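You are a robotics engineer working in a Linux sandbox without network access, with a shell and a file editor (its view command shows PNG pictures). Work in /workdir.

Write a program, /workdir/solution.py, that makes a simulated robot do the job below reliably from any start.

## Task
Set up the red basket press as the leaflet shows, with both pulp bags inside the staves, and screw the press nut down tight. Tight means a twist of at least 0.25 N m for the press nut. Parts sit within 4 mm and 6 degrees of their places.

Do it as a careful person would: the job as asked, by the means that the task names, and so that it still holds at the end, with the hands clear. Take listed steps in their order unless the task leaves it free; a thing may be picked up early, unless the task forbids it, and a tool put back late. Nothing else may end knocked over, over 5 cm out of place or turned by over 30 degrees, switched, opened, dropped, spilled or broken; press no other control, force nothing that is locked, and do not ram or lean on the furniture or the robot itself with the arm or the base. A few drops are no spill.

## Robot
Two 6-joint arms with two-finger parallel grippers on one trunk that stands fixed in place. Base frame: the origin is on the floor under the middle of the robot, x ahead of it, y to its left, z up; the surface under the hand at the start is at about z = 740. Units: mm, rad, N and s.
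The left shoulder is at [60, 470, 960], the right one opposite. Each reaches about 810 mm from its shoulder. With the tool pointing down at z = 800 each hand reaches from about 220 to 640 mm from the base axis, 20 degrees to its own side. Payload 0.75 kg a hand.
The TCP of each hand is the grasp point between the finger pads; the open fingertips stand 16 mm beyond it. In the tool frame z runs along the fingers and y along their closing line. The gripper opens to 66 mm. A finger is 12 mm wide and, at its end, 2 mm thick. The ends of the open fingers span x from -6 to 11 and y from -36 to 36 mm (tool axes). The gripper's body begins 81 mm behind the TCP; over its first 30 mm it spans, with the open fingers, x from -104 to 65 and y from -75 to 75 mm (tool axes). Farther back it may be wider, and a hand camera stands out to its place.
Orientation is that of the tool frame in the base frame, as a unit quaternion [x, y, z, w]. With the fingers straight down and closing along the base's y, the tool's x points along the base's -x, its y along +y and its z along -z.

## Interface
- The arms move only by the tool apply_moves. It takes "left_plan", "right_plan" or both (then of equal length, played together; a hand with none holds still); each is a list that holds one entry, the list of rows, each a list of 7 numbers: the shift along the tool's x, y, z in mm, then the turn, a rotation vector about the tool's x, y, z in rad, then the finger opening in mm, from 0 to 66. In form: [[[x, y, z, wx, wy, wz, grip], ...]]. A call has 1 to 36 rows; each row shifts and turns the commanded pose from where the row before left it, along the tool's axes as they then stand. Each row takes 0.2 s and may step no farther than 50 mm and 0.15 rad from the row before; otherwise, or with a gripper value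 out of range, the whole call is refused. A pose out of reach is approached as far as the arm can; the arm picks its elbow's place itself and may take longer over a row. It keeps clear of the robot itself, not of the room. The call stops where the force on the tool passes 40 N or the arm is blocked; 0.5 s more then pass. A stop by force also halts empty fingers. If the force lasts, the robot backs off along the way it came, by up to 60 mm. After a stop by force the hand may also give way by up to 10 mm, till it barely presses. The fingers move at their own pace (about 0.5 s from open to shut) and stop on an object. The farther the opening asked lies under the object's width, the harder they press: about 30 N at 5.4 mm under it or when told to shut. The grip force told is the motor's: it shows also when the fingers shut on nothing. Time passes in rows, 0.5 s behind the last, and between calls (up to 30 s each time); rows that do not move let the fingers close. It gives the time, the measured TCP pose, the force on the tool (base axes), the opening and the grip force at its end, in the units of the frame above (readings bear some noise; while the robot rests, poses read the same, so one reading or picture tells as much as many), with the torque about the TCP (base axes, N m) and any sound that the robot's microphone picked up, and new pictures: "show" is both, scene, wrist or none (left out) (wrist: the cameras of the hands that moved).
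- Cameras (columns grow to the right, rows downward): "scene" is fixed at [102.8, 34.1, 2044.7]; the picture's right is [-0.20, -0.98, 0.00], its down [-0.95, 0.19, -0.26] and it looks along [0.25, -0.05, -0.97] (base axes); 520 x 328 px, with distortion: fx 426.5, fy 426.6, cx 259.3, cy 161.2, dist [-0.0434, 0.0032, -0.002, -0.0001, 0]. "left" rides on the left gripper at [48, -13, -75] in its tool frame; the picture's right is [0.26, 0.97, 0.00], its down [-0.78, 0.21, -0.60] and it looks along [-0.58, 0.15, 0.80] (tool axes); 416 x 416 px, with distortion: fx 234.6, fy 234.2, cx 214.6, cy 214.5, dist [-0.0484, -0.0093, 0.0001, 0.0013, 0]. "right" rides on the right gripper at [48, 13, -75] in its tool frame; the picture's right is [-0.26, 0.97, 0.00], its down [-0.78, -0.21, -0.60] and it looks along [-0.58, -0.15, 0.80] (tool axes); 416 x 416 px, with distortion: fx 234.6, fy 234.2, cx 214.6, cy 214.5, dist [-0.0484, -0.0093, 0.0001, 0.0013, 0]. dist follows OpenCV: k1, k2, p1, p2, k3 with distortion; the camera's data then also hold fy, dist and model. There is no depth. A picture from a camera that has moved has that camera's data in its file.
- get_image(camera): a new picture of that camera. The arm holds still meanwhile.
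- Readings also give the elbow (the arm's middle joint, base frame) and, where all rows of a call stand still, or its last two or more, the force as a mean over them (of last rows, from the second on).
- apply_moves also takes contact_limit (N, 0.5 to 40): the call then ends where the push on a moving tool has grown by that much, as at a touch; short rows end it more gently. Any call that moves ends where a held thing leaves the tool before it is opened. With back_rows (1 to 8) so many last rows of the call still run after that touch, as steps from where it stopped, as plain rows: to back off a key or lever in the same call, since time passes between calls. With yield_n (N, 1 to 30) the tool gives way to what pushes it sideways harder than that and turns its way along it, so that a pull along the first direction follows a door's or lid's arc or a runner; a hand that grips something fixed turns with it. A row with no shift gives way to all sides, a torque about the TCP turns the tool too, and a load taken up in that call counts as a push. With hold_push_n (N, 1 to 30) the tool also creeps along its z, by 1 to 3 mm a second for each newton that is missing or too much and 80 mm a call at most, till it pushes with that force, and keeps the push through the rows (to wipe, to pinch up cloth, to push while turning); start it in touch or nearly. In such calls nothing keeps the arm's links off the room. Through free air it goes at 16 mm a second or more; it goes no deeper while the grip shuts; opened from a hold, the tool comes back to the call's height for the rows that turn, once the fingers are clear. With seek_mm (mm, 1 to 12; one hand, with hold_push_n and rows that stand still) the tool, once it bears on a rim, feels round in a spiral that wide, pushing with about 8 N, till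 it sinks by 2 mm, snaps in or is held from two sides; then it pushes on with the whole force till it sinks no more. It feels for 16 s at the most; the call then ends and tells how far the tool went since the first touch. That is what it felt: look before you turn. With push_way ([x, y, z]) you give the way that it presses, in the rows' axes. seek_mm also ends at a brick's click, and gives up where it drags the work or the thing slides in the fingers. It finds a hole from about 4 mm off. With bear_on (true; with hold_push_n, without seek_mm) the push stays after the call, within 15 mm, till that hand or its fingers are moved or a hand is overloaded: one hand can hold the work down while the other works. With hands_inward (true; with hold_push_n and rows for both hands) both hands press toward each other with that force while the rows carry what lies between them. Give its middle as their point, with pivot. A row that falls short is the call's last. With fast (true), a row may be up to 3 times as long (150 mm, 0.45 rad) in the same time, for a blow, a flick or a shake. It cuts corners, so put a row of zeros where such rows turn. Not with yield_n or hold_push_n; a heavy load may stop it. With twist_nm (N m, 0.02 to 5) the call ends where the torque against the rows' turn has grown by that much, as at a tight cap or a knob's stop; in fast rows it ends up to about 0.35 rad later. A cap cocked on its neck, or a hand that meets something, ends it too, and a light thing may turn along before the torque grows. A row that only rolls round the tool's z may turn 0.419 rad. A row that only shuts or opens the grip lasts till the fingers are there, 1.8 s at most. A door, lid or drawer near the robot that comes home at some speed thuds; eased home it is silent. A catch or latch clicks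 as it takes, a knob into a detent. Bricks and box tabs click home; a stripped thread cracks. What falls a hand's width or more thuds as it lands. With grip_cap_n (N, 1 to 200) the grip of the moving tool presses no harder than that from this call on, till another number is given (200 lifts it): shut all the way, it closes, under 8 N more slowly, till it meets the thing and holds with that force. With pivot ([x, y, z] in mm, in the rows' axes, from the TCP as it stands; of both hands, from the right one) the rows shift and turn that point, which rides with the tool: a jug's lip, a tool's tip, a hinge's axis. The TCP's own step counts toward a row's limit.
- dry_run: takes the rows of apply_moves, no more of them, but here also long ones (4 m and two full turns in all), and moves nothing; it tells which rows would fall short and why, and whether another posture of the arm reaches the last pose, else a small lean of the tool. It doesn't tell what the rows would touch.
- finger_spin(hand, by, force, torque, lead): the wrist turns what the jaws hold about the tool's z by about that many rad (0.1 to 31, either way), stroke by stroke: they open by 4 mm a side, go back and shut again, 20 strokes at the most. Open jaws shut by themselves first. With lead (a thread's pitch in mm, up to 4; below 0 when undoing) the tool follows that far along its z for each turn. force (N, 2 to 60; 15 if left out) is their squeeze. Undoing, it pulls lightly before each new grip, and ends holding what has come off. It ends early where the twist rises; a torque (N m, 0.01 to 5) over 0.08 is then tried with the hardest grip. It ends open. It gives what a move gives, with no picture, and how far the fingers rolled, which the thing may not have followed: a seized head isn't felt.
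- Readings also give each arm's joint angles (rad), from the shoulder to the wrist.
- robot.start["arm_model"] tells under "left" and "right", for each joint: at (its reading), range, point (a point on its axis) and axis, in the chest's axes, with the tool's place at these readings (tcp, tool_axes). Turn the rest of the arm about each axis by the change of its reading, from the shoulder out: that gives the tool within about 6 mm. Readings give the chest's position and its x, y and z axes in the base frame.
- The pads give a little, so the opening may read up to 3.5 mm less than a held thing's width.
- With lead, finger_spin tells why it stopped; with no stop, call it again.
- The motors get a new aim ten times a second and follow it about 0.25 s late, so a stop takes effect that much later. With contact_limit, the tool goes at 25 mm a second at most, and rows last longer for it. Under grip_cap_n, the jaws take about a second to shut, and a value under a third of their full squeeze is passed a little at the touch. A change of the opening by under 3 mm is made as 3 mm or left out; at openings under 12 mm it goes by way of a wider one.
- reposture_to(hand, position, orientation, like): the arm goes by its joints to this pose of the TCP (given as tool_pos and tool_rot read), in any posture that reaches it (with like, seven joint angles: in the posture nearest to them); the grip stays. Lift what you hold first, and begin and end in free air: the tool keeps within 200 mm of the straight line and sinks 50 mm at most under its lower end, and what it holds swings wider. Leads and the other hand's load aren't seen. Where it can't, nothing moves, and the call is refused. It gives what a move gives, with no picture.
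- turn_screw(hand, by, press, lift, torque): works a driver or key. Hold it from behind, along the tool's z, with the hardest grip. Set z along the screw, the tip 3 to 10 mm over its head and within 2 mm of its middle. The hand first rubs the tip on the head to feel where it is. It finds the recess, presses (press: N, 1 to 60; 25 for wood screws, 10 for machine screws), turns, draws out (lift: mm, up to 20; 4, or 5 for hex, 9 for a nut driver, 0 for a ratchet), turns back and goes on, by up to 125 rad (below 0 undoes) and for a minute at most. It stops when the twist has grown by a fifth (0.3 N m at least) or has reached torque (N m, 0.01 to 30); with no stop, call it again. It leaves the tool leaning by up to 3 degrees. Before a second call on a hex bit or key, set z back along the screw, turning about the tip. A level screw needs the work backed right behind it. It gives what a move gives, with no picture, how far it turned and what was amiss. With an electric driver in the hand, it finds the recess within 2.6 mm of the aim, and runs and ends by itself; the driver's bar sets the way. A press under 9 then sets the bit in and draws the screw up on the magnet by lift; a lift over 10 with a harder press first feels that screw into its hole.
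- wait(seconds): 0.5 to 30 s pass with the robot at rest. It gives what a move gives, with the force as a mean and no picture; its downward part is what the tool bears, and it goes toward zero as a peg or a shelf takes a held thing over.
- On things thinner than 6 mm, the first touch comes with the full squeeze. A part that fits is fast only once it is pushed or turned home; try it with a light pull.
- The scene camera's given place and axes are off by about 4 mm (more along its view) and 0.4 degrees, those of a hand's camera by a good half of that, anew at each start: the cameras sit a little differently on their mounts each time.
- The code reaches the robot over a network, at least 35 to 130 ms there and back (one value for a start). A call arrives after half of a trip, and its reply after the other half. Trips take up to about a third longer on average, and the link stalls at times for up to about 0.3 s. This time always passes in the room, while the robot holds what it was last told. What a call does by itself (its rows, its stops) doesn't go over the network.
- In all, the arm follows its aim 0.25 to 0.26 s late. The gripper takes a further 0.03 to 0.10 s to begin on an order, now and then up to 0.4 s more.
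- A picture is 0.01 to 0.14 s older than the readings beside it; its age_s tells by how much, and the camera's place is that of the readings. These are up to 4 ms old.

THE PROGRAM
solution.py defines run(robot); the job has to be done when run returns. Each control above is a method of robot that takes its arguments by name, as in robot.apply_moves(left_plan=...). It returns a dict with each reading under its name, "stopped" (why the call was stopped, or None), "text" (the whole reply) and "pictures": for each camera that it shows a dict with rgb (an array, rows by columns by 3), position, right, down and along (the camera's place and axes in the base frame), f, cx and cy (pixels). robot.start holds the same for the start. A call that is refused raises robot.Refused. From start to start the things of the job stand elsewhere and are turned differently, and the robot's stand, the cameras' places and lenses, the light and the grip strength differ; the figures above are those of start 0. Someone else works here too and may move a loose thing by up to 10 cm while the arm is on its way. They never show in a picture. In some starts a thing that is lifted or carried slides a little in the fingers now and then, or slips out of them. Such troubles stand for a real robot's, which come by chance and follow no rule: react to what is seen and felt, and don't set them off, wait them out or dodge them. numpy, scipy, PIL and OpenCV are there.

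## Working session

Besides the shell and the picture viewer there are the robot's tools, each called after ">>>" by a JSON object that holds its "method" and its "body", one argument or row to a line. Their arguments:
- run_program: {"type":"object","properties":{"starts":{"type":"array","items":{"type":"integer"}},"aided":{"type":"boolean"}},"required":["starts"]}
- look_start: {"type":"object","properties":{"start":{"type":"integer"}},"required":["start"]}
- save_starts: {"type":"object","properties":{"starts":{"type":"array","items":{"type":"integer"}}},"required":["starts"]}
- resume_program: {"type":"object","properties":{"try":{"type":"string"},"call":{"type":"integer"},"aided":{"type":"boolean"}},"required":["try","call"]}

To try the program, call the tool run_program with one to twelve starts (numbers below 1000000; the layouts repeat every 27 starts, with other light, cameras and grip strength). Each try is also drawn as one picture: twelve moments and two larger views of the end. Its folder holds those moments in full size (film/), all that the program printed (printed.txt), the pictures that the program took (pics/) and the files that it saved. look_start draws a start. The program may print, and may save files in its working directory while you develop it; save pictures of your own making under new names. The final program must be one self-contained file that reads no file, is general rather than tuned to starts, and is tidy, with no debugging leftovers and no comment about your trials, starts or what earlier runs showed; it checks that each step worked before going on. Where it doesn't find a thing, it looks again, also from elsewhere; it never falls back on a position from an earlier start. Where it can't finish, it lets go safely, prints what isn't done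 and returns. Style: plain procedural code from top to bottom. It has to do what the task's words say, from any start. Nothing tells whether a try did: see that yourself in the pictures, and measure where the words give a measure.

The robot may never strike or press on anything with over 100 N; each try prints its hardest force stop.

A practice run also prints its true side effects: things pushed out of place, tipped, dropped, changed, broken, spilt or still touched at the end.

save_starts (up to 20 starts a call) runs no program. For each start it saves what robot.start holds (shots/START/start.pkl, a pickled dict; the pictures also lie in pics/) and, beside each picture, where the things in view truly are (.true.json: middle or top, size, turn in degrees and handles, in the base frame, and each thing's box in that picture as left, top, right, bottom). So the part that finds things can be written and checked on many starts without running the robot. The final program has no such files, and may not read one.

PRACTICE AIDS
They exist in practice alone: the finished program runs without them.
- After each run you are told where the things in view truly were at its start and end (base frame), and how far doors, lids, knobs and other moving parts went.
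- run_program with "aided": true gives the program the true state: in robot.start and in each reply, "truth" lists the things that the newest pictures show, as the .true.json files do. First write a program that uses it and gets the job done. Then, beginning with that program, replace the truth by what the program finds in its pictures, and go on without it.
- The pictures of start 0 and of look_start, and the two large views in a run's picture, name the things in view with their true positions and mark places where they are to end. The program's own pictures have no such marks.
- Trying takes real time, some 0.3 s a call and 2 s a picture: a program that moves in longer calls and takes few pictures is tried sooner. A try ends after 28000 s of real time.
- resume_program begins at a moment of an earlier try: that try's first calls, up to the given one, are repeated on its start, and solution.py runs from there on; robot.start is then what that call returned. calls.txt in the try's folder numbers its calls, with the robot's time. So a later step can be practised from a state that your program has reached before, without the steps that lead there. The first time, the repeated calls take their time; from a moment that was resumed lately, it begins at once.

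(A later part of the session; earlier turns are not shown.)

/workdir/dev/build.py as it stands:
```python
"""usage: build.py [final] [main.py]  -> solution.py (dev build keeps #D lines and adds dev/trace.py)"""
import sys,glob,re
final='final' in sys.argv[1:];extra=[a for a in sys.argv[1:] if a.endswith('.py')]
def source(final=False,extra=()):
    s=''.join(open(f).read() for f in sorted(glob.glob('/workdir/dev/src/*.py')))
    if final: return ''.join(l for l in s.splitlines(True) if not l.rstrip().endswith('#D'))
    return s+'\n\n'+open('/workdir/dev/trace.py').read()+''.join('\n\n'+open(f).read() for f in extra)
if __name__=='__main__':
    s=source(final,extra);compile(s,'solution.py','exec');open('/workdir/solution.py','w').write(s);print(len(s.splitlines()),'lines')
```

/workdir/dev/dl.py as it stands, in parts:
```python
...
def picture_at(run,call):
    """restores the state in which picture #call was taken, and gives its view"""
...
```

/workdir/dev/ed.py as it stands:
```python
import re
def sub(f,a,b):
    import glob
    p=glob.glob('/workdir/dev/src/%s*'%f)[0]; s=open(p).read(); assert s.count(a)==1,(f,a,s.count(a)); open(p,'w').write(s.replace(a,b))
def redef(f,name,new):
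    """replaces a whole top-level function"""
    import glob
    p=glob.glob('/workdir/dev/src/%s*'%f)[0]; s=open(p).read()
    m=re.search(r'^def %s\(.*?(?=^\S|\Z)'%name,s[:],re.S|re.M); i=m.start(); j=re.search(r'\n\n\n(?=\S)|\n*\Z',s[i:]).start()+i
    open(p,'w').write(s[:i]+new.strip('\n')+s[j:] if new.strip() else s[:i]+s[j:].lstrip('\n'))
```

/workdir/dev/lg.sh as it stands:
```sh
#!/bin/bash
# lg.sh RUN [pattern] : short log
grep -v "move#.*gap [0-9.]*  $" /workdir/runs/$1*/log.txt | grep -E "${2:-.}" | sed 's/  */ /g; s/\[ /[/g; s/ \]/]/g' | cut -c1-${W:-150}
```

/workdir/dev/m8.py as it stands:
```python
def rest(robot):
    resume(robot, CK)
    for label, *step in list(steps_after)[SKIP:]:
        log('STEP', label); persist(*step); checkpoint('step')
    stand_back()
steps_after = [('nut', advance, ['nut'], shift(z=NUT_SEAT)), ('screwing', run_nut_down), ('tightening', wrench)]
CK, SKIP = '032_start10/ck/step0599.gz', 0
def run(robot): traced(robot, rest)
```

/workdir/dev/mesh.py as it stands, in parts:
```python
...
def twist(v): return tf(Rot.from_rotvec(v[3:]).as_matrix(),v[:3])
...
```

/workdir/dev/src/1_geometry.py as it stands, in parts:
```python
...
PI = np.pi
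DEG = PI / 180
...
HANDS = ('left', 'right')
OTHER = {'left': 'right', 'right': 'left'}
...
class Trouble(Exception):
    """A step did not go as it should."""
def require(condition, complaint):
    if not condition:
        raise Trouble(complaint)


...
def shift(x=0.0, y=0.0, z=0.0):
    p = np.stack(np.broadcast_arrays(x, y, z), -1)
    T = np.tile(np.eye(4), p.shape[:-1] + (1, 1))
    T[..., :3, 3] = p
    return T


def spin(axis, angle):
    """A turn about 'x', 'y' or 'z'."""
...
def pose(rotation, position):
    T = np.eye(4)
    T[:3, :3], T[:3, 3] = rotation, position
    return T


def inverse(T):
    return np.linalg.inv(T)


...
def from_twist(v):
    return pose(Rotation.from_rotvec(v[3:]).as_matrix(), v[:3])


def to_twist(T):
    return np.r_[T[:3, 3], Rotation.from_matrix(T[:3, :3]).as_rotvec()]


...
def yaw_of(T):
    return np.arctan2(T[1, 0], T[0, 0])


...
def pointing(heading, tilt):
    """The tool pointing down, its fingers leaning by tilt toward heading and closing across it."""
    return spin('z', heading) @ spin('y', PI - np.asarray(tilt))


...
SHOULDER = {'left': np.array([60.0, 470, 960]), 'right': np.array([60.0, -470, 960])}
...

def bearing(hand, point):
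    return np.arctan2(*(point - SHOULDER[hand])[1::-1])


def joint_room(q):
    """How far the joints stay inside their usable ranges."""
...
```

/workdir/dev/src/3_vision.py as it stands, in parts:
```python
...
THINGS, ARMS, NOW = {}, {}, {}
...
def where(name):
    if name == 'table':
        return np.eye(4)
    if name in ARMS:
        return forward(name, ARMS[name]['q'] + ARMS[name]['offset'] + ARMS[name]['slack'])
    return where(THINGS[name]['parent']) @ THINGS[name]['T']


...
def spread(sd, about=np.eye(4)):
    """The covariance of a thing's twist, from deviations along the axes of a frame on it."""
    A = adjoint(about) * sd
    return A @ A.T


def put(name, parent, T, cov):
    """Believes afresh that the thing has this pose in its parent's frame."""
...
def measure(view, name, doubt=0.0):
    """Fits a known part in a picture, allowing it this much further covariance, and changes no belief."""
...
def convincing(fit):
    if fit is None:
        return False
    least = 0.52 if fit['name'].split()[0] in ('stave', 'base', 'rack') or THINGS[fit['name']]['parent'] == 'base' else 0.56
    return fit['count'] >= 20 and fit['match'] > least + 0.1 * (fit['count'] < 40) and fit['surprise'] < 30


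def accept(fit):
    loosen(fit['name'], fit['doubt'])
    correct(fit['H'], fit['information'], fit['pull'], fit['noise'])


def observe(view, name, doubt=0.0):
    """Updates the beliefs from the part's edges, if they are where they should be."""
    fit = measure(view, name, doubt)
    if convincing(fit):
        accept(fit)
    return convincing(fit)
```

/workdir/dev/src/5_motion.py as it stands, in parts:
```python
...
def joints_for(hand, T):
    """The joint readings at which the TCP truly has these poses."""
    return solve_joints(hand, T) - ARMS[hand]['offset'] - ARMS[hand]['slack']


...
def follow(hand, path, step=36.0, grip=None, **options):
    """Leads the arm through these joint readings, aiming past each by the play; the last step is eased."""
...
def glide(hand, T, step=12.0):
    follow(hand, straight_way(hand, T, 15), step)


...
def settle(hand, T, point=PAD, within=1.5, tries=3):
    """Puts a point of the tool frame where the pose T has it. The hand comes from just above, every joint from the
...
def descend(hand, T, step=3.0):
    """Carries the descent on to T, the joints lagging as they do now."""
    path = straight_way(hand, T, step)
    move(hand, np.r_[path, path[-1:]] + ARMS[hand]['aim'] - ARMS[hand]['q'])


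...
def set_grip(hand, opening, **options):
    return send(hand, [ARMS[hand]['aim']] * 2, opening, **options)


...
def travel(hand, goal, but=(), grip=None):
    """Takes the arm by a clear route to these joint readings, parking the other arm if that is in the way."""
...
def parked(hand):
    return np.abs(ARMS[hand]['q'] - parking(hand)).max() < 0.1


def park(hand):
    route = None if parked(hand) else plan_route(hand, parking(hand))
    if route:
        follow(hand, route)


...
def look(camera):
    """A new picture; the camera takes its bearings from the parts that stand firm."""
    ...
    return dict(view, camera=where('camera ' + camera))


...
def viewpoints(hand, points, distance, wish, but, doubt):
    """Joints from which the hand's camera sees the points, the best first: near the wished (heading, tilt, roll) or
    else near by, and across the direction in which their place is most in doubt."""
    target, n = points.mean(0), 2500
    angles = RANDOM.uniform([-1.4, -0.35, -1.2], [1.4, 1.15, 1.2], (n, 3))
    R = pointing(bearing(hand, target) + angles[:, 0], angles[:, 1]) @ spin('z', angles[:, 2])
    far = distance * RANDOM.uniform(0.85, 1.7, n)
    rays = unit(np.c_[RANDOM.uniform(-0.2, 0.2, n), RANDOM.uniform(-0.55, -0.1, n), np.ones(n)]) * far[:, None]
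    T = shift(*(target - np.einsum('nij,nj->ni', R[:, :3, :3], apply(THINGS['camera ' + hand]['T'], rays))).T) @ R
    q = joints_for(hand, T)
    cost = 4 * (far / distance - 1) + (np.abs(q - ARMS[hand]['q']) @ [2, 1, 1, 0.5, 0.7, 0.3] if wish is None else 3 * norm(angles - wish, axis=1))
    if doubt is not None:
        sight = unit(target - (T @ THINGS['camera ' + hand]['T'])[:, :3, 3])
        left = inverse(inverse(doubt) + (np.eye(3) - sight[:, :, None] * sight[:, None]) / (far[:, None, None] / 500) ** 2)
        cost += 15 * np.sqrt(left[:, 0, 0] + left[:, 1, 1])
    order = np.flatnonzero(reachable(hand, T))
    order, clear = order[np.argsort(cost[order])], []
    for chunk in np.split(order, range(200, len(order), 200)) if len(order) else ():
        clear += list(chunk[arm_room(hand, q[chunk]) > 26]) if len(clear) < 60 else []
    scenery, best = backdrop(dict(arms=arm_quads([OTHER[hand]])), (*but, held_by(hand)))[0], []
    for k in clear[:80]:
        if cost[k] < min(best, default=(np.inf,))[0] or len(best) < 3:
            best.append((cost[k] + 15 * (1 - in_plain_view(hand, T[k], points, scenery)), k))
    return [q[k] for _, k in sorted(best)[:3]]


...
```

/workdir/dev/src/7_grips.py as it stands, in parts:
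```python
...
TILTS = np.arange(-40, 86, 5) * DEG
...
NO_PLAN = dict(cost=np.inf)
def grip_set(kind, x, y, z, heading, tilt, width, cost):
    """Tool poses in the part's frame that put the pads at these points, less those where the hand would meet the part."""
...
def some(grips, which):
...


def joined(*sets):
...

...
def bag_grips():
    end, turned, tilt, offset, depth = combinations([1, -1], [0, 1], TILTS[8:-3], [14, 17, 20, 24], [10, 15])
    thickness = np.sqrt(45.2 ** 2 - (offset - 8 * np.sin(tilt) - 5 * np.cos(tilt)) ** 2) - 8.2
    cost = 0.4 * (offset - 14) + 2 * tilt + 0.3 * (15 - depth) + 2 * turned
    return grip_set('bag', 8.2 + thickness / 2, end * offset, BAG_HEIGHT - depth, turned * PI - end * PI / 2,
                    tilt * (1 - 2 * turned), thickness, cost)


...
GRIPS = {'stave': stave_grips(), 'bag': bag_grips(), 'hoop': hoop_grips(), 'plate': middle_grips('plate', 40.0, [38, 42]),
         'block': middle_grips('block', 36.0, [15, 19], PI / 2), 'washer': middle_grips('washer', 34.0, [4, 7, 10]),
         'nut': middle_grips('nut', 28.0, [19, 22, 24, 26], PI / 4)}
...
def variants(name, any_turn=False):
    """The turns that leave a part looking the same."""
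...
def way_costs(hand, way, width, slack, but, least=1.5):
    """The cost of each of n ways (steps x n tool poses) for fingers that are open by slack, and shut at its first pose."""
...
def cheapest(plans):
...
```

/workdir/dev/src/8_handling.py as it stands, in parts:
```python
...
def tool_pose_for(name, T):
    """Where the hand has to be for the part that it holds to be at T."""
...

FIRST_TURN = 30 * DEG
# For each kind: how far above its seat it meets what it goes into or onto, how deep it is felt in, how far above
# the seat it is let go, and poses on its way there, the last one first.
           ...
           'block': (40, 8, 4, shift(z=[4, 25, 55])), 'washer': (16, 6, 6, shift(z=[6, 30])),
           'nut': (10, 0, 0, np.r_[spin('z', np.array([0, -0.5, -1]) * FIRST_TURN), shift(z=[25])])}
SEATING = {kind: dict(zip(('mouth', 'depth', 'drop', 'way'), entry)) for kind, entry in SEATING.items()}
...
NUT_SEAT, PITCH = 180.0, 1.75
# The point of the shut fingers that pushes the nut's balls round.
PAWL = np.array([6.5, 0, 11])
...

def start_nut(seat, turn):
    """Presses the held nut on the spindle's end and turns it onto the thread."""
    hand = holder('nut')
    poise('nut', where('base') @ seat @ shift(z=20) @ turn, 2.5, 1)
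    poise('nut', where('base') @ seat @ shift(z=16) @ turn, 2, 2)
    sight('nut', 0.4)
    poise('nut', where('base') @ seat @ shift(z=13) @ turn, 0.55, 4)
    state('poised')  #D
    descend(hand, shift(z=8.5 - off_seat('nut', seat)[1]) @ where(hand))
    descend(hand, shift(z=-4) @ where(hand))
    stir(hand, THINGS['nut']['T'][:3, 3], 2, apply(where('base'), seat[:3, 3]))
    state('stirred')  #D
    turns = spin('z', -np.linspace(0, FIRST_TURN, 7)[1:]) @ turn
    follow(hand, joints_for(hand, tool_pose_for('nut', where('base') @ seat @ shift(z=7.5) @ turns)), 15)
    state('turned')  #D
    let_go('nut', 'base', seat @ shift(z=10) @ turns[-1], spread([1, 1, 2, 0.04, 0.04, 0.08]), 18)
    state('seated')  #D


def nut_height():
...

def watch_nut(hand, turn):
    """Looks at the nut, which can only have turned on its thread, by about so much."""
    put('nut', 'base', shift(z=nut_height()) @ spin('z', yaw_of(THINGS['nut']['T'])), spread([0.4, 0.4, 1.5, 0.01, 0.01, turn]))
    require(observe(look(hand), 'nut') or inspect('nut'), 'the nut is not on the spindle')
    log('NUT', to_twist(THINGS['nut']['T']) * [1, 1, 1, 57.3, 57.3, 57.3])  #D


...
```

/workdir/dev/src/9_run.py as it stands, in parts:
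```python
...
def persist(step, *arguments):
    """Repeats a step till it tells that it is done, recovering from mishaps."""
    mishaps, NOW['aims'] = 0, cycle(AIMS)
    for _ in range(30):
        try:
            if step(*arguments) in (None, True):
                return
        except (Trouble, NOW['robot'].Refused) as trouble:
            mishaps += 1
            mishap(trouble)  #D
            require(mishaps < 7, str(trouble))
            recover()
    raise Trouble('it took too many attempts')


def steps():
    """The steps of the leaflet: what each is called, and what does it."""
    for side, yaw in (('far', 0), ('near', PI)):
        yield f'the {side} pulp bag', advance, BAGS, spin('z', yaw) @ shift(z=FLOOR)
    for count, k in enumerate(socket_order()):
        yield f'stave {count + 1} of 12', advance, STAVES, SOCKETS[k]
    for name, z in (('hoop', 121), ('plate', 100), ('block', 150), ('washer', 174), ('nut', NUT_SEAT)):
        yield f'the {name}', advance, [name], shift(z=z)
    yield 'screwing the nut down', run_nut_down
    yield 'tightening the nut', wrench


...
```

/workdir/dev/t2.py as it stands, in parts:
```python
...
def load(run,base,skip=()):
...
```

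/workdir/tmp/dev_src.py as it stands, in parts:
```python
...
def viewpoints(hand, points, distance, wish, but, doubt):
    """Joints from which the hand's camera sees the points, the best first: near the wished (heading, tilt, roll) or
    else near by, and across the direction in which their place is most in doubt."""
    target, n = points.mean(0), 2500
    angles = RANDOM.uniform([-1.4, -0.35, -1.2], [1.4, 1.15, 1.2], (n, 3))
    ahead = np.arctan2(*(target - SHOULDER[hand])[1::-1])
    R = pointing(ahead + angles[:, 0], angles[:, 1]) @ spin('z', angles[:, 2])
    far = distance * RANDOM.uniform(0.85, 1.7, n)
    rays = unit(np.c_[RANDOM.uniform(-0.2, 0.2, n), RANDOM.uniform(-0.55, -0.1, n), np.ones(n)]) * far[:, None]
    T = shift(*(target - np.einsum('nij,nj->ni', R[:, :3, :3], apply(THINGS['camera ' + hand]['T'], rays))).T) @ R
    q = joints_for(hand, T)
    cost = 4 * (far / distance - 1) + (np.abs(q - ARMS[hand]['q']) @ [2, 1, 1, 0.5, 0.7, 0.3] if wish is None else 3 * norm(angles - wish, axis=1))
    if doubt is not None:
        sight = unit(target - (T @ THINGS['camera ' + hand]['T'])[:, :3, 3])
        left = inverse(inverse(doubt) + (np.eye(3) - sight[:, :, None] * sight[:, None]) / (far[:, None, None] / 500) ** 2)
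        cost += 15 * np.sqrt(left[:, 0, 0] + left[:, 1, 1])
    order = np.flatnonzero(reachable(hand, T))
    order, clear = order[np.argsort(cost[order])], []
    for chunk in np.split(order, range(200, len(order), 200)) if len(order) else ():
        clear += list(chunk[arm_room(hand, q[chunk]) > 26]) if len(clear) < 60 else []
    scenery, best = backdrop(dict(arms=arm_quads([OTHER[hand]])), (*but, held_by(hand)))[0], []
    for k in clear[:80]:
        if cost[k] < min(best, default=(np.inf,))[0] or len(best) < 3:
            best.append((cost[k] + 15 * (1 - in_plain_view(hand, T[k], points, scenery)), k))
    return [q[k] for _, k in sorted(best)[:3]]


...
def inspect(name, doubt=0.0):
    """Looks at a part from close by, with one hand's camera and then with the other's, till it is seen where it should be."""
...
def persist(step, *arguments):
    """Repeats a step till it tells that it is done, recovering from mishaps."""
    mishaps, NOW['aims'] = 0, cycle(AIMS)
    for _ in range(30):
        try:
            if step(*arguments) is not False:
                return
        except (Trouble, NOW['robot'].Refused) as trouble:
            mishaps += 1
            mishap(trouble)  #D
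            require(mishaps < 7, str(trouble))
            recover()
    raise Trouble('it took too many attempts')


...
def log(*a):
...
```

```bash
cd /workdir; export OMP_NUM_THREADS=1 OPENBLAS_NUM_THREADS=1; python dev/ov.py 036_start10 -z nut -w 200 -s 2 -c 3 629 634 636 746 748 757; dev/lg.sh 036 "." | awk '/STEP tightening/{f=1} f' | grep -E "fit .* nut" | head -4;  grep -E "move#75[2-6]" runs/036*/log.txt | cut -c1-170
```

```text
 fit right nut n=247 sh=0.51 m=0.49 s=1.7 [-0.09 0.07 0.39 0.38 -0.17 -2.86] sw 0.10 NO
 fit right nut n=158 sh=0.50 m=0.58 s=0.9 [0.02 -0.03 0.37 -0.09 0.02 2.64] sw 0.02 
 fit right nut n=233 sh=0.48 m=0.54 s=1.1 [-0.15 -0.09 0.06 0.26 -0.1 -7.1] sw 0.07 
 fit right nut n=243 sh=0.53 m=0.47 s=3.5 [-0.1 -0.09 -0.09 0.11 -0.01 5.14] sw 0.11 NO
   move#752 right 5 lag [ 1.8 18.4 -1.2 -7.5 -0.1 12.1] at [473.2 -50.7 938.4] F [ 1.  -0.7  0.6] gap 66.0  
   move#753 right 2 lag [ 0.7 15.8 -1.2 -0.6  3.7  6.9] at [474.1 -50.5 937.2] F [-0.7 -1.   0.2] gap 55.8  
   move#754 right 10 lag [ -9.8  17.8 -22.9  -6.7  12.3   8.3] at [468.  -48.5 940.1] F [-0.3 -0.1 -1.2] gap 38.4 {'twist_nm': 0.6} STOP stopped in row 10 (right hand): t
   move#755 right 2 lag [ 0.4 -0.2  0.7 -0.2 -0.4  0.5] at [468.2 -48.6 940.2] F [-0.7 -1.1  0.5] gap 66.0  
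   move#756 right 6 lag [  1.7 -19.8 -28.4  -2.   -0.5  -2.9] at [465.2 -52.  954.1] F [-1.6 -1.9 -9.1] gap 66.0  
```

View /workdir/tmp/m.png

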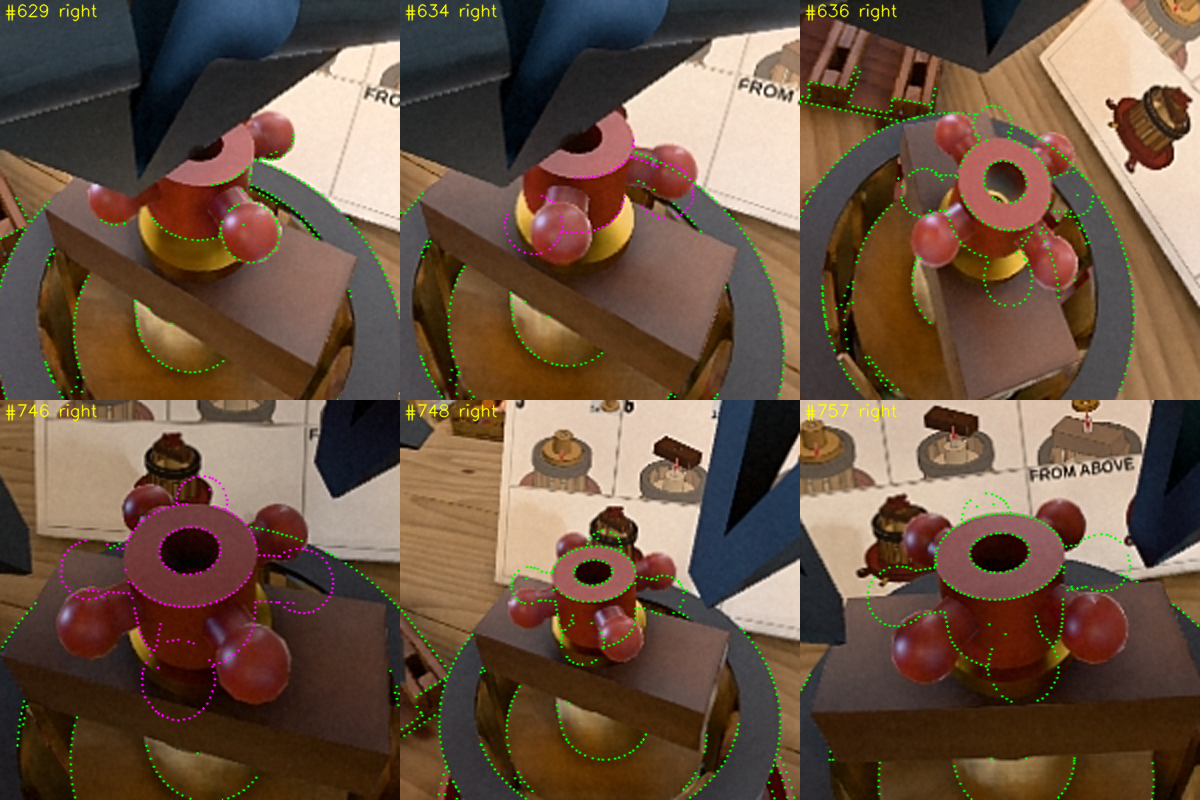

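```bash
cd /workdir; export OMP_NUM_THREADS=1 OPENBLAS_NUM_THREADS=1; cat > tmp/q.py <<'E'
exec(open('/workdir/dev/dl.py').read())
L=pickle.load(open(glob.glob('/workdir/runs/036*')[0]+'/calls.pkl','rb'))[0]
picture_at('036_start10',629); print(where('nut')[:3,3])
for c,n,k,r in L:
    if c==628: T=pose(Rotation.from_quat(r['right_tool_rot']).as_matrix(),r['right_tool_pos']); print(T[:3,3])
    if c==630:
        print(r['text'][:200], r['right_torque'],r['right_joint angles'],r['right_tool_pos'])
        for row in k['right_plan'][0]: T=T@from_twist(np.array(row[:6])); print(T[:3,3],np.array(row[3:6]))
E
python tmp/q.py
```

```text
[471.14 -52.29 930.33]
[445.2 -47.1 978.2]
t: 1301.4
left_tool_pos: [295.8, 500.1, 1084.0]
left_tool_rot: [-0.053, 0.994, -0.006, 0.1]
left_ft_force: [1.1, 0.1, 0.8]
left_torque: [-0.01, -0.06, 0.03]
left_finger_gap: 30.8
left_grasp_force: 0.0 [0.04, 0.0, 0.02] [0.777, 0.599, 0.0, 1.049, 0.056, 1.251, -0.056] [456.2, -66.0, 957.6]
[445.96 -47.88 978.89] [-0. -0.  0.]
[459.15 -53.85 970.17] [-0.    0.01  0.  ]
[470.03 -62.33 970.24] [ 0. -0. -0.]
[480.72 -71.11 970.3 ] [ 0. -0. -0.]
[480.72 -71.11 970.3 ] [-0.  0.  0.]
[478.77 -73.04 953.24] [-0.    0.01  0.  ]
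[478.48 -73.48 942.26] [ 0. -0.  0.]
[478.48 -73.48 942.26] [-0.  0. -0.]
[468.55 -71.96 957.02] [ 0.01 -0.02  0.  ]
[460.76 -70.44 956.94] [0. 0. 0.]
[453.82 -66.66 956.87] [-0.  0.  0.]
[451.2  -58.17 948.48] [-0.    0.01  0.  ]
[446.99 -51.76 948.14] [-0.    0.01 -0.  ]
[445.8  -43.98 948.04] [-0.  0. -0.]
[445.8  -43.98 948.04] [-0. -0.  0.]
```

```bash
cd /workdir; python - <<'E'
exec(open('dev/ed.py').read())
p='dev/src/8_handling.py'; s=open(p).read(); i=s.index('def watch_nut')
s=s[:i]+'''def watch_nut(hand):
    """Looks at the nut, which can only have turned on its thread."""
    def believe(yaw):
        put('nut', 'base', shift(z=height) @ spin('z', yaw), spread([0.4, 0.4, 1.5, 0.01, 0.01, 0.1]))

    def match(yaw):
        believe(yaw)
        fit = measure(view, 'nut')
        return fit['match'] if convincing(fit) else 0

    view, height, yaw = look(hand), nut_height(), yaw_of(THINGS['nut']['T'])
    believe(yaw if match(yaw) > 0.72 else max(yaw + np.arange(-3, 3) * PI / 12, key=match))
    require(observe(view, 'nut') or inspect('nut'), 'the nut is not on the spindle')
    log('NUT', to_twist(THINGS['nut']['T']) * [1, 1, 1, 57.3, 57.3, 57.3])  #D


def turning_plan(firm):
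    """The hand, grip and sweep for the next stroke at the nut: a long one while it runs freely, else a firm one."""
    grips = joined(*[dict(TURNING_GRIPS, T=turn @ TURNING_GRIPS['T']) for turn in variants('nut')])
    grips['cost'] += 6 * firm * (grips['width'] < 40)
    plans = []
    for hand in HANDS:
        cost = 2.0 * parked(hand)
        for sweep in np.arange(0, 16 if firm else 91, 15) * DEG:
            way = (where('nut') @ spin('z', -sweep) @ shift(z=[0, 25]))[:, None] @ grips['T']
            cost = np.maximum(cost, way_costs(hand, way, grips['width'], 38, ['nut'], 0) + 2 * parked(hand))
            total = grips['cost'] + cost + (8 * (PI / 2 - sweep) if sweep else np.inf)
            plans.append(dict(some(dict(grips, cost=total), total.argmin()), hand=hand, sweep=sweep))
    require(cheapest(plans) is not NO_PLAN, 'no hand can turn the nut')
    p = cheapest(plans); log('TURNING', p['hand'], 'cost %.1f tilt %d w %d sweep %d' % (p['cost'], np.arccos(-p['T'][2, 2]) / DEG, p['width'], p['sweep'] / DEG + .5), joints_for(p['hand'], where('nut') @ p['T']))  #D
    return cheapest(plans)


def stroke(plan, firm):
    """Grips the nut from just above and turns it. Tells whether the twist rose to its limit with the nut in the fingers."""
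    hand, T = plan['hand'], where('nut') @ plan['T']
    settle(hand, shift(z=16) @ T, within=1.2)
    descend(hand, T, 5)
    set_grip(hand, 0)
    turns = where('base') @ spin('z', -np.linspace(0, plan['sweep'] + 0.1 * firm, 11)[1:]) @ inverse(where('base'))
    follow(hand, joints_for(hand, turns @ where(hand)), 30, twist_nm=0.55 if firm else 0.35)
    stopped, held = NOW['reply']['stopped'] or '', abs(ARMS[hand]['gap'] - plan['width']) < 6
    turned = yaw_of(where(hand) @ inverse(T))
    log('STROKE', round(turned / DEG), held, ARMS[hand]['gap'], NOW['reply'][hand + '_torque'], stopped[:70])  #D
    THINGS['nut']['T'] = shift(z=PITCH * turned / (2 * PI)) @ THINGS['nut']['T'] @ spin('z', turned)
    set_grip(hand, 66)
    glide(hand, shift(z=20) @ where(hand), 25)
    return held and 'torque' in stopped


def screw_down():
    """Turns the nut from grip to grip till it bears on the washer and gives no more under a firm twist."""
    heights, firm = [], False
    while len(heights) < 8 or heights[-8] - heights[-1] > 0.3:
        plan = turning_plan(firm)
        hand, planned = plan['hand'], where('nut')
        park(OTHER[hand])
        travel(hand, joints_for(hand, shift(z=24) @ planned @ plan['T']), grip=66)
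        watch_nut(hand)
        heights.append(nut_height())
        before = where('nut')
        if abs(yaw_of(inverse(planned) @ before)) > 10 * DEG:
            continue
        resisted = stroke(plan, firm)
        if resisted:
            watch_nut(hand)
            if firm and nut_height() < NUT_SEAT + 1.5 and abs(yaw_of(inverse(before) @ where('nut'))) < 5 * DEG:
                return
        firm = resisted and nut_height() < NUT_SEAT + 1.5
    raise Trouble('the nut does not go down its thread and get tight')
'''
a=s.index("# The point of the shut fingers"); b=s.index("def start_nut")
s=s[:a]+'''# Across the hub, or across two opposite balls with the hand a little behind them, so that they wedge as it turns.
BALL_GRIPS = grip_set('nut', 0, 0, 13.7, 18 * DEG, TILTS[8:-3], 58.0, 1 + 2 * np.abs(TILTS[8:-3] - 0.3))
TURNING_GRIPS = joined(dict(BALL_GRIPS, T=BALL_GRIPS['T'] @ shift(z=4)), dict(GRIPS['nut'], cost=1.5 * GRIPS['nut']['cost']))


'''+s[b:]
open(p,'w').write(s)
sub('8',"cost = 2.0 * parked(hand)","cost = 0")
sub('9',"""    yield 'screwing the nut down', run_nut_down
    yield 'tightening the nut', wrench
""","""    yield 'screwing the nut down tight', screw_down
""")
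sub('9',"if step(*arguments) in (None, True):","if step(*arguments) is not False:")
sub('1',"""def bearing(hand, point):
    return np.arctan2(*(point - SHOULDER[hand])[1::-1])


""","")
sub('5',"""    R = pointing(bearing(hand, target) + angles[:, 0]""","""    ahead = np.arctan2(*(target - SHOULDER[hand])[1::-1])
    R = pointing(ahead + angles[:, 0]""")
E
sed -i "s/('screwing', run_nut_down), ('tightening', wrench)/('screwing', screw_down)/; s/^CK, SKIP.*/CK, SKIP = '032_start21\/ck\/mishap0953.gz', 0/" dev/m8.py; ls runs/032_start21/ck | grep -E "step|mishap" | tail -12 | tr '\n' ' '; ls runs/032_start15/ck | grep -E "step|mishap" | tail -7 | tr '\n' ' '
```

```text
step0609.gz step0633.gz step0670.gz step0696.gz step0720.gz step0741.gz step0766.gz step0799.gz step0908.gz step0935.gz step0992.gz step1152.gz step0491.gz step0515.gz step0590.gz step0615.gz step0661.gz step0839.gz step0875.gz 
```

```bash
cd /workdir; sed -i "s/^CK, SKIP.*/CK, SKIP = '032_start21\/ck\/step0935.gz', 0/" dev/m8.py; python dev/build.py dev/m8.py
```

```text
2017 lines
```

>>> {"method": "resume_program", "body": {
  "try": "032_start21",
  "call": 935
}}

```text
start 21: the program ran to its end; ended at 2408 s after 290 calls; force stops 0; side effects: none; picture: runs/037_start21/film.png
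truly, at the start (base frame, mm): oak stave middle [410.0, 357.0, 803.0], turned -87.0 degrees; oak stave middle [412.0, 307.0, 803.0], turned -87.0 degrees; oak stave middle [415.0, 257.0, 803.0], turned -87.0 degrees; oak stave middle [475.0, 360.0, 803.0], turned -87.0 degrees; oak stave middle [478.0, 310.0, 803.0], turned -87.0 degrees; oak stave middle [481.0, 260.0, 803.0], turned -87.0 degrees; oak stave middle [541.0, 364.0, 803.0], turned -87.0 degrees; oak stave middle [544.0, 314.0, 803.0], turned -87.0 degrees; oak stave middle [547.0, 264.0, 803.0], turned -87.0 degrees; oak stave middle [607.0, 367.0, 803.0], turned -87.0 degrees; oak stave middle [610.0, 317.0, 803.0], turned -87.0 degrees; oak stave middle [612.0, 267.0, 803.0], turned -87.0 degrees; pulp bag middle [362.0, 114.0, 775.0], turned -18.0 degrees; pulp bag middle [379.0, -40.0, 775.0], turned 129.0 degrees; iron hoop middle [517.0, -177.0, 751.0], turned 93.0 degrees; pressing plate middle [369.0, -178.0, 765.0], turned -153.0 degrees
truly, at the end (base frame, mm): oak stave middle [492.0, 2.0, 825.0], turned 150.0 degrees; oak stave middle [464.0, 50.0, 825.0], turned 90.0 degrees; oak stave middle [568.0, 23.0, 825.0], turned -120.0 degrees; oak stave middle [568.0, 78.0, 825.0], turned -60.0 degrees; oak stave middle [520.0, 106.0, 825.0], turned 180.0 degrees; oak stave middle [575.0, 50.0, 825.0], turned -90.0 degrees; oak stave middle [472.0, 22.0, 825.0], turned 120.0 degrees; oak stave middle [492.0, 99.0, 825.0], turned -150.0 degrees; oak stave middle [520.0, -6.0, 825.0], turned 1.0 degrees; oak stave middle [548.0, 99.0, 825.0], turned -30.0 degrees; iron hoop middle [517.0, 51.0, 872.0], turned 18.0 degrees; pressing plate middle [520.0, 50.0, 865.0], turned -111.0 degrees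; pressing block middle [521.0, 49.0, 902.0], turned 90.0 degrees; thrust washer middle [520.0, 49.0, 917.0], turned -81.0 degrees; press nut middle [520.0, 50.0, 931.0], turned -8.0 degrees; pusher block middle [360.0, 675.0, 755.0], turned -90.0 degrees
```

```bash
cd /workdir; dev/lg.sh 037 "STEP|PLAN|==|TURNING|STROKE|NUT|WRENCH|MISHAP|END" | sed 's/ sd .*//; s/; the commanded.*//' | awk '{a[NR]=$0} END{for(i=1;i<=NR;i++) if(i<=30||i>NR-18) print a[i]}'
```

```text
STEP nut
PLAN #935 nut right pick cost 4.5 t50 z26 w28
PLAN #943 nut right held cost 0.8 t50 z25 w26
== sighted [0.8 -0.4 16.8 -0.4 -0.3 0.4]
== sighted [-0.1 -0.5 14.2 -0.6 -0.1 0.2]
== poised [-1.4 1.7 13.6 -0. -0. 0.1]
== stirred [-0.7 3.4 13.3 0.9 -0.4 0.1]
== turned [1. -0.1 12.3 0.4 -0.2 -30.4]
== seated [0.8 -0.2 10.5 0.2 -0. -34.2]
STEP screwing
TURNING left cost 2.9 tilt 40 w 58 sweep 90 [-0.91 0.67 1.08 0.61 0.94 -1.12]
NUT [0.25 0.08 190.58 -0.03 0.36 -19.44]
STROKE -58 False 40.6 [0.11, 0.0, 0.05] stopped in row 13 (left hand): the held thing left the tool; the comma
TURNING left cost 8.7 tilt 40 w 28 sweep 60 [-0.8 0.51 1.31 0.23 0.6 -0.37]
NUT [0.05 0.1 190.52 0.01 0.12 -100.21]
TURNING left cost 2.7 tilt 40 w 58 sweep 90 [-0.93 0.74 0.96 0.64 1.1 -1.23]
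NUT [0.34 -0.14 190.17 -0.01 0.02 -100.72]
STROKE -90 True 54.6 [-0.06, -0.08, 0.06] 
TURNING left cost 2.8 tilt 40 w 58 sweep 90 [-0.93 0.74 0.97 0.64 1.09 -1.23]
NUT [0.06 -0.17 189.88 0.04 0. 159.59]
STROKE -10 False 38.6 [0.03, 0.44, -0.1] stopped in row 3 (left hand): the torque grew by the amount asked; the
TURNING left cost 4.5 tilt 35 w 58 sweep 75 [-0.86 0.63 1.12 0.42 0.87 -0.8]
NUT [0.29 0.03 189.57 -0.05 0.13 121.62]
TURNING left cost 6.5 tilt 40 w 28 sweep 75 [-0.87 0.57 1.21 0.52 0.79 -0.88]
NUT [0.17 -0.03 189.68 -0.03 0.04 122.02]
STROKE -76 True 27.3 [0.05, -0.09, 0.11] 
TURNING left cost 4.5 tilt 40 w 28 sweep 90 [-0.92 0.67 1.04 0.62 1.01 -1.14]
NUT [0.32 -0.04 189.2 -0.01 -0.25 45.74]
STROKE -90 True 26.9 [-0.03, -0.14, 0.06] 
TURNING left cost 4.5 tilt 40 w 28 sweep 90 [-0.92 0.67 1.05 0.62 1.01 -1.14]
TURNING left cost 4.6 tilt 40 w 28 sweep 90 [-0.9 0.64 1.13 0.61 0.91 -1.08]
NUT [0.2 -0.01 181.67 0.24 -0.06 -139.28]
STROKE -90 True 27.3 [-0.08, -0.07, 0.09] 
TURNING left cost 4.6 tilt 40 w 28 sweep 90 [-0.9 0.63 1.14 0.6 0.9 -1.07]
NUT [0.23 -0.02 181.26 -0.24 -0.24 130.9]
STROKE -90 True 27.3 [0.0, 0.11, 0.13] 
TURNING left cost 4.6 tilt 40 w 28 sweep 90 [-0.9 0.64 1.13 0.61 0.91 -1.08]
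NUT [0.15 0.03 180.87 -0.11 -0.29 40.8]
STROKE -90 True 26.5 [-0.75, 0.12, -0.02] 
TURNING left cost 4.7 tilt 40 w 28 sweep 90 [-0.9 0.64 1.14 0.61 0.9 -1.08]
NUT [0.16 -0.01 180.38 0.04 -0.21 -49.54]
STROKE -68 True 25.4 [0.04, 0.09, -0.18] stopped in row 17 (left hand): the torque grew by the amount asked; th
NUT [0.15 -0.13 180.13 -0.02 -0.44 -95.46]
TURNING left cost 12.3 tilt 40 w 58 sweep 15 [-0.61 0.63 1.2 -0.64 0.8 1.07]
NUT [0.11 0.01 180.22 0.02 -0.43 -94.57]
STROKE -5 True 55.8 [-0.02, -0.13, -0.1] stopped in row 4 (left hand): the torque grew by the amount asked; the
NUT [0.05 0.04 180.32 -0.03 -0.03 -98.36]
END calls 1225 real 621 cpu 43
```

```bash
cd /workdir; dev/lg.sh 037 "STROKE" | sed 's/; the.*//' | awk '{printf "%s/%s/%s ", $2,$3,$4} END{print ""}'; dev/lg.sh 037 "." | awk '/== +turned/{f=1} f' | grep -E "fit .* nut|picture|NUT|seated" | head -16 | cut -c1-110; sed -n '/^NUT_SEAT/,/^def start_nut/p' dev/src/8_handling.py
```

```text
-58/False/40.6 -90/True/54.6 -10/False/38.6 -76/True/27.3 -90/True/26.9 -89/False/0.0 -90/True/27.3 -90/True/27.3 -90/True/27.3 -90/True/27.3 -90/True/27.3 -90/True/27.3 -90/True/27.3 -90/True/27.3 -90/True/27.3 -90/True/27.3 -90/True/26.9 -90/True/27.3 -90/True/27.3 -90/True/26.9 -90/True/27.3 -90/True/27.3 -90/True/27.3 -90/True/27.3 -90/True/26.5 -68/True/25.4 -5/True/55.8 
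 picture #962 ['right']
 fit right nut n=252 sh=0.48 m=0.75 s=1.9 [0.88 0.04 0.46 0.18 -0.01 -4.22] sw 0.17 
== seated [0.8 -0.2 10.5 0.2 -0. -34.2] sd [0.41 0.35 0.46 0.25 0.28 0.34]
 picture #965 ['left']
 fit left nut n=259 sh=0.47 m=0.78 s=1.3 [0.3 0.28 0.03 -0.08 0.4 -0.13] sw 0.09 
 fit left nut n=259 sh=0.47 m=0.78 s=1.1 [0.3 0.25 0.04 -0.11 0.36 -0.2] sw 0.08 
NUT [0.25 0.08 190.58 -0.03 0.36 -19.44]
 picture #974 ['left']
 fit left nut n=226 sh=0.48 m=0.78 s=17.4 [-0.19 0.26 -0.19 0.04 -0.03 -23.53] sw 0.11 
 fit left nut n=234 sh=0.49 m=0.49 s=2.3 [-0.27 0.27 -0.12 0.04 0.02 7.48] sw 0.02 NO
 picture #976 ['left']
 fit left nut n=156 sh=0.48 m=0.78 s=17.5 [-0.11 0.09 0.22 -0.06 0.09 -23.88] sw 0.03 
NUT [0.05 0.1 190.52 0.01 0.12 -100.21]
 picture #978 ['left']
 fit left nut n=254 sh=0.50 m=0.78 s=1.6 [-0.06 0.61 -0.42 0.02 -0.02 -0.45] sw 0.10 
 fit left nut n=254 sh=0.50 m=0.78 s=1.4 [-0.05 0.58 -0.4 -0.01 -0.01 -0.47] sw 0.10 
NUT_SEAT, PITCH = 180.0, 1.75
# Across the hub, or across two opposite balls with the hand a little behind them, so that they wedge as it turns.
BALL_GRIPS = grip_set('nut', 0, 0, 13.7, 18 * DEG, TILTS[8:-3], 58.0, 1 + 2 * np.abs(TILTS[8:-3] - 0.3))
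TURNING_GRIPS = joined(dict(BALL_GRIPS, T=BALL_GRIPS['T'] @ shift(z=4)), dict(GRIPS['nut'], cost=1.5 * GRIPS['nut']['cost']))


def start_nut(seat, turn):
```

```bash
cd /workdir; python - <<'E'
exec(open('dev/ed.py').read())
sub('8','''# Across the hub, or across two opposite balls with the hand a little behind them, so that they wedge as it turns.
BALL_GRIPS = grip_set('nut', 0, 0, 13.7, 18 * DEG, TILTS[8:-3], 58.0, 1 + 2 * np.abs(TILTS[8:-3] - 0.3))
TURNING_GRIPS = joined(dict(BALL_GRIPS, T=BALL_GRIPS['T'] @ shift(z=4)), dict(GRIPS['nut'], cost=1.5 * GRIPS['nut']['cost']))
''','''

def turning_grips(firm):
    """Across the hub or two opposite balls; for a firm twist the hand stands behind the balls, so that they wedge."""
    balls = grip_set('nut', 0, 0, 13.7, 18 * DEG * firm, TILTS[8:-3], 59.0, 2 * np.abs(TILTS[8:-3] - 0.3) + (0 if firm else 4))
    balls['T'] = balls['T'] @ shift(z=4)
    hub = dict(GRIPS['nut'], cost=1.5 * GRIPS['nut']['cost'] + 6 * firm)
    return joined(*[dict(grips, T=turn @ grips['T']) for turn in variants('nut') for grips in (balls, hub)])
''')
sub('8','''    grips = joined(*[dict(TURNING_GRIPS, T=turn @ TURNING_GRIPS['T']) for turn in variants('nut')])
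    grips['cost'] += 6 * firm * (grips['width'] < 40)
    plans = []
''','''    grips, plans = turning_grips(firm), []
''')
redef('8','watch_nut','''
def watch_nut(hand):
    """Looks at the nut, which can only have turned on its thread."""
    view, sd, fits = look(hand), [0.4, 0.4, 1.5, 0.01, 0.01, 0.1], []
    for T in shift(z=nut_height()) @ spin('z', yaw_of(THINGS['nut']['T']) + np.array([0, 1, -1, 2, -2, 3]) * PI / 12):
        put('nut', 'base', T, spread(sd))
        fit = measure(view, 'nut')
        fits += [dict(fit, T=T)] if convincing(fit) else []
        if fits and fits[0]['match'] > 0.72:
            break
    if fits:
        fit = max(fits, key=lambda fit: fit['match'] - 0.003 * fit['surprise'])
        put('nut', 'base', fit['T'], spread(sd))
        accept(fit)
    require(fits or inspect('nut', spread([0, 0, 0, 0, 0, 0.3])), 'the nut is not on the spindle')
    log('NUT', to_twist(THINGS['nut']['T']) * [1, 1, 1, 57.3, 57.3, 57.3])  #D
''')
sub('8',"shift(z=24) @ planned @ plan['T']","shift(z=32) @ planned @ plan['T']")
sub('8',"glide(hand, shift(z=20) @ where(hand), 25)","glide(hand, shift(z=26) @ where(hand), 25)")
sub('8',"""    turns = spin('z', -np.linspace(0, FIRST_TURN, 7)[1:]) @ turn
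    follow(hand, joints_for(hand, tool_pose_for('nut', where('base') @ seat @ shift(z=7.5) @ turns)), 15)
""","""    turns = spin('z', -np.arange(10, 91, 10) * DEG) @ turn
    way = tool_pose_for('nut', where('base') @ seat @ shift(z=7.5) @ turns)
    easy = way_costs(hand, shift(z=np.array([[0], [25]])) @ way, np.full(len(way), 28.0), 18, ['nut'], 0) < 6
    turns = turns[:max(np.cumprod(easy).sum(), 4)]
    follow(hand, joints_for(hand, way[:len(turns)]), 15)
""")
sub('8',"FIRST_TURN = 30 * DEG\n","")
sub('8',"np.array([0, -0.5, -1]) * FIRST_TURN","np.array([0, -20, -40]) * DEG")
E
sed -n '/^def grip_set/,/^def some/p' dev/src/7_grips.py | head -3
```

```text
def grip_set(kind, x, y, z, heading, tilt, width, cost):
    """Tool poses in the part's frame that put the pads at these points, less those where the hand would meet the part."""
    x, y, z, heading, tilt, width, cost = np.broadcast_arrays(x, y, z, heading, tilt, width, cost)
```

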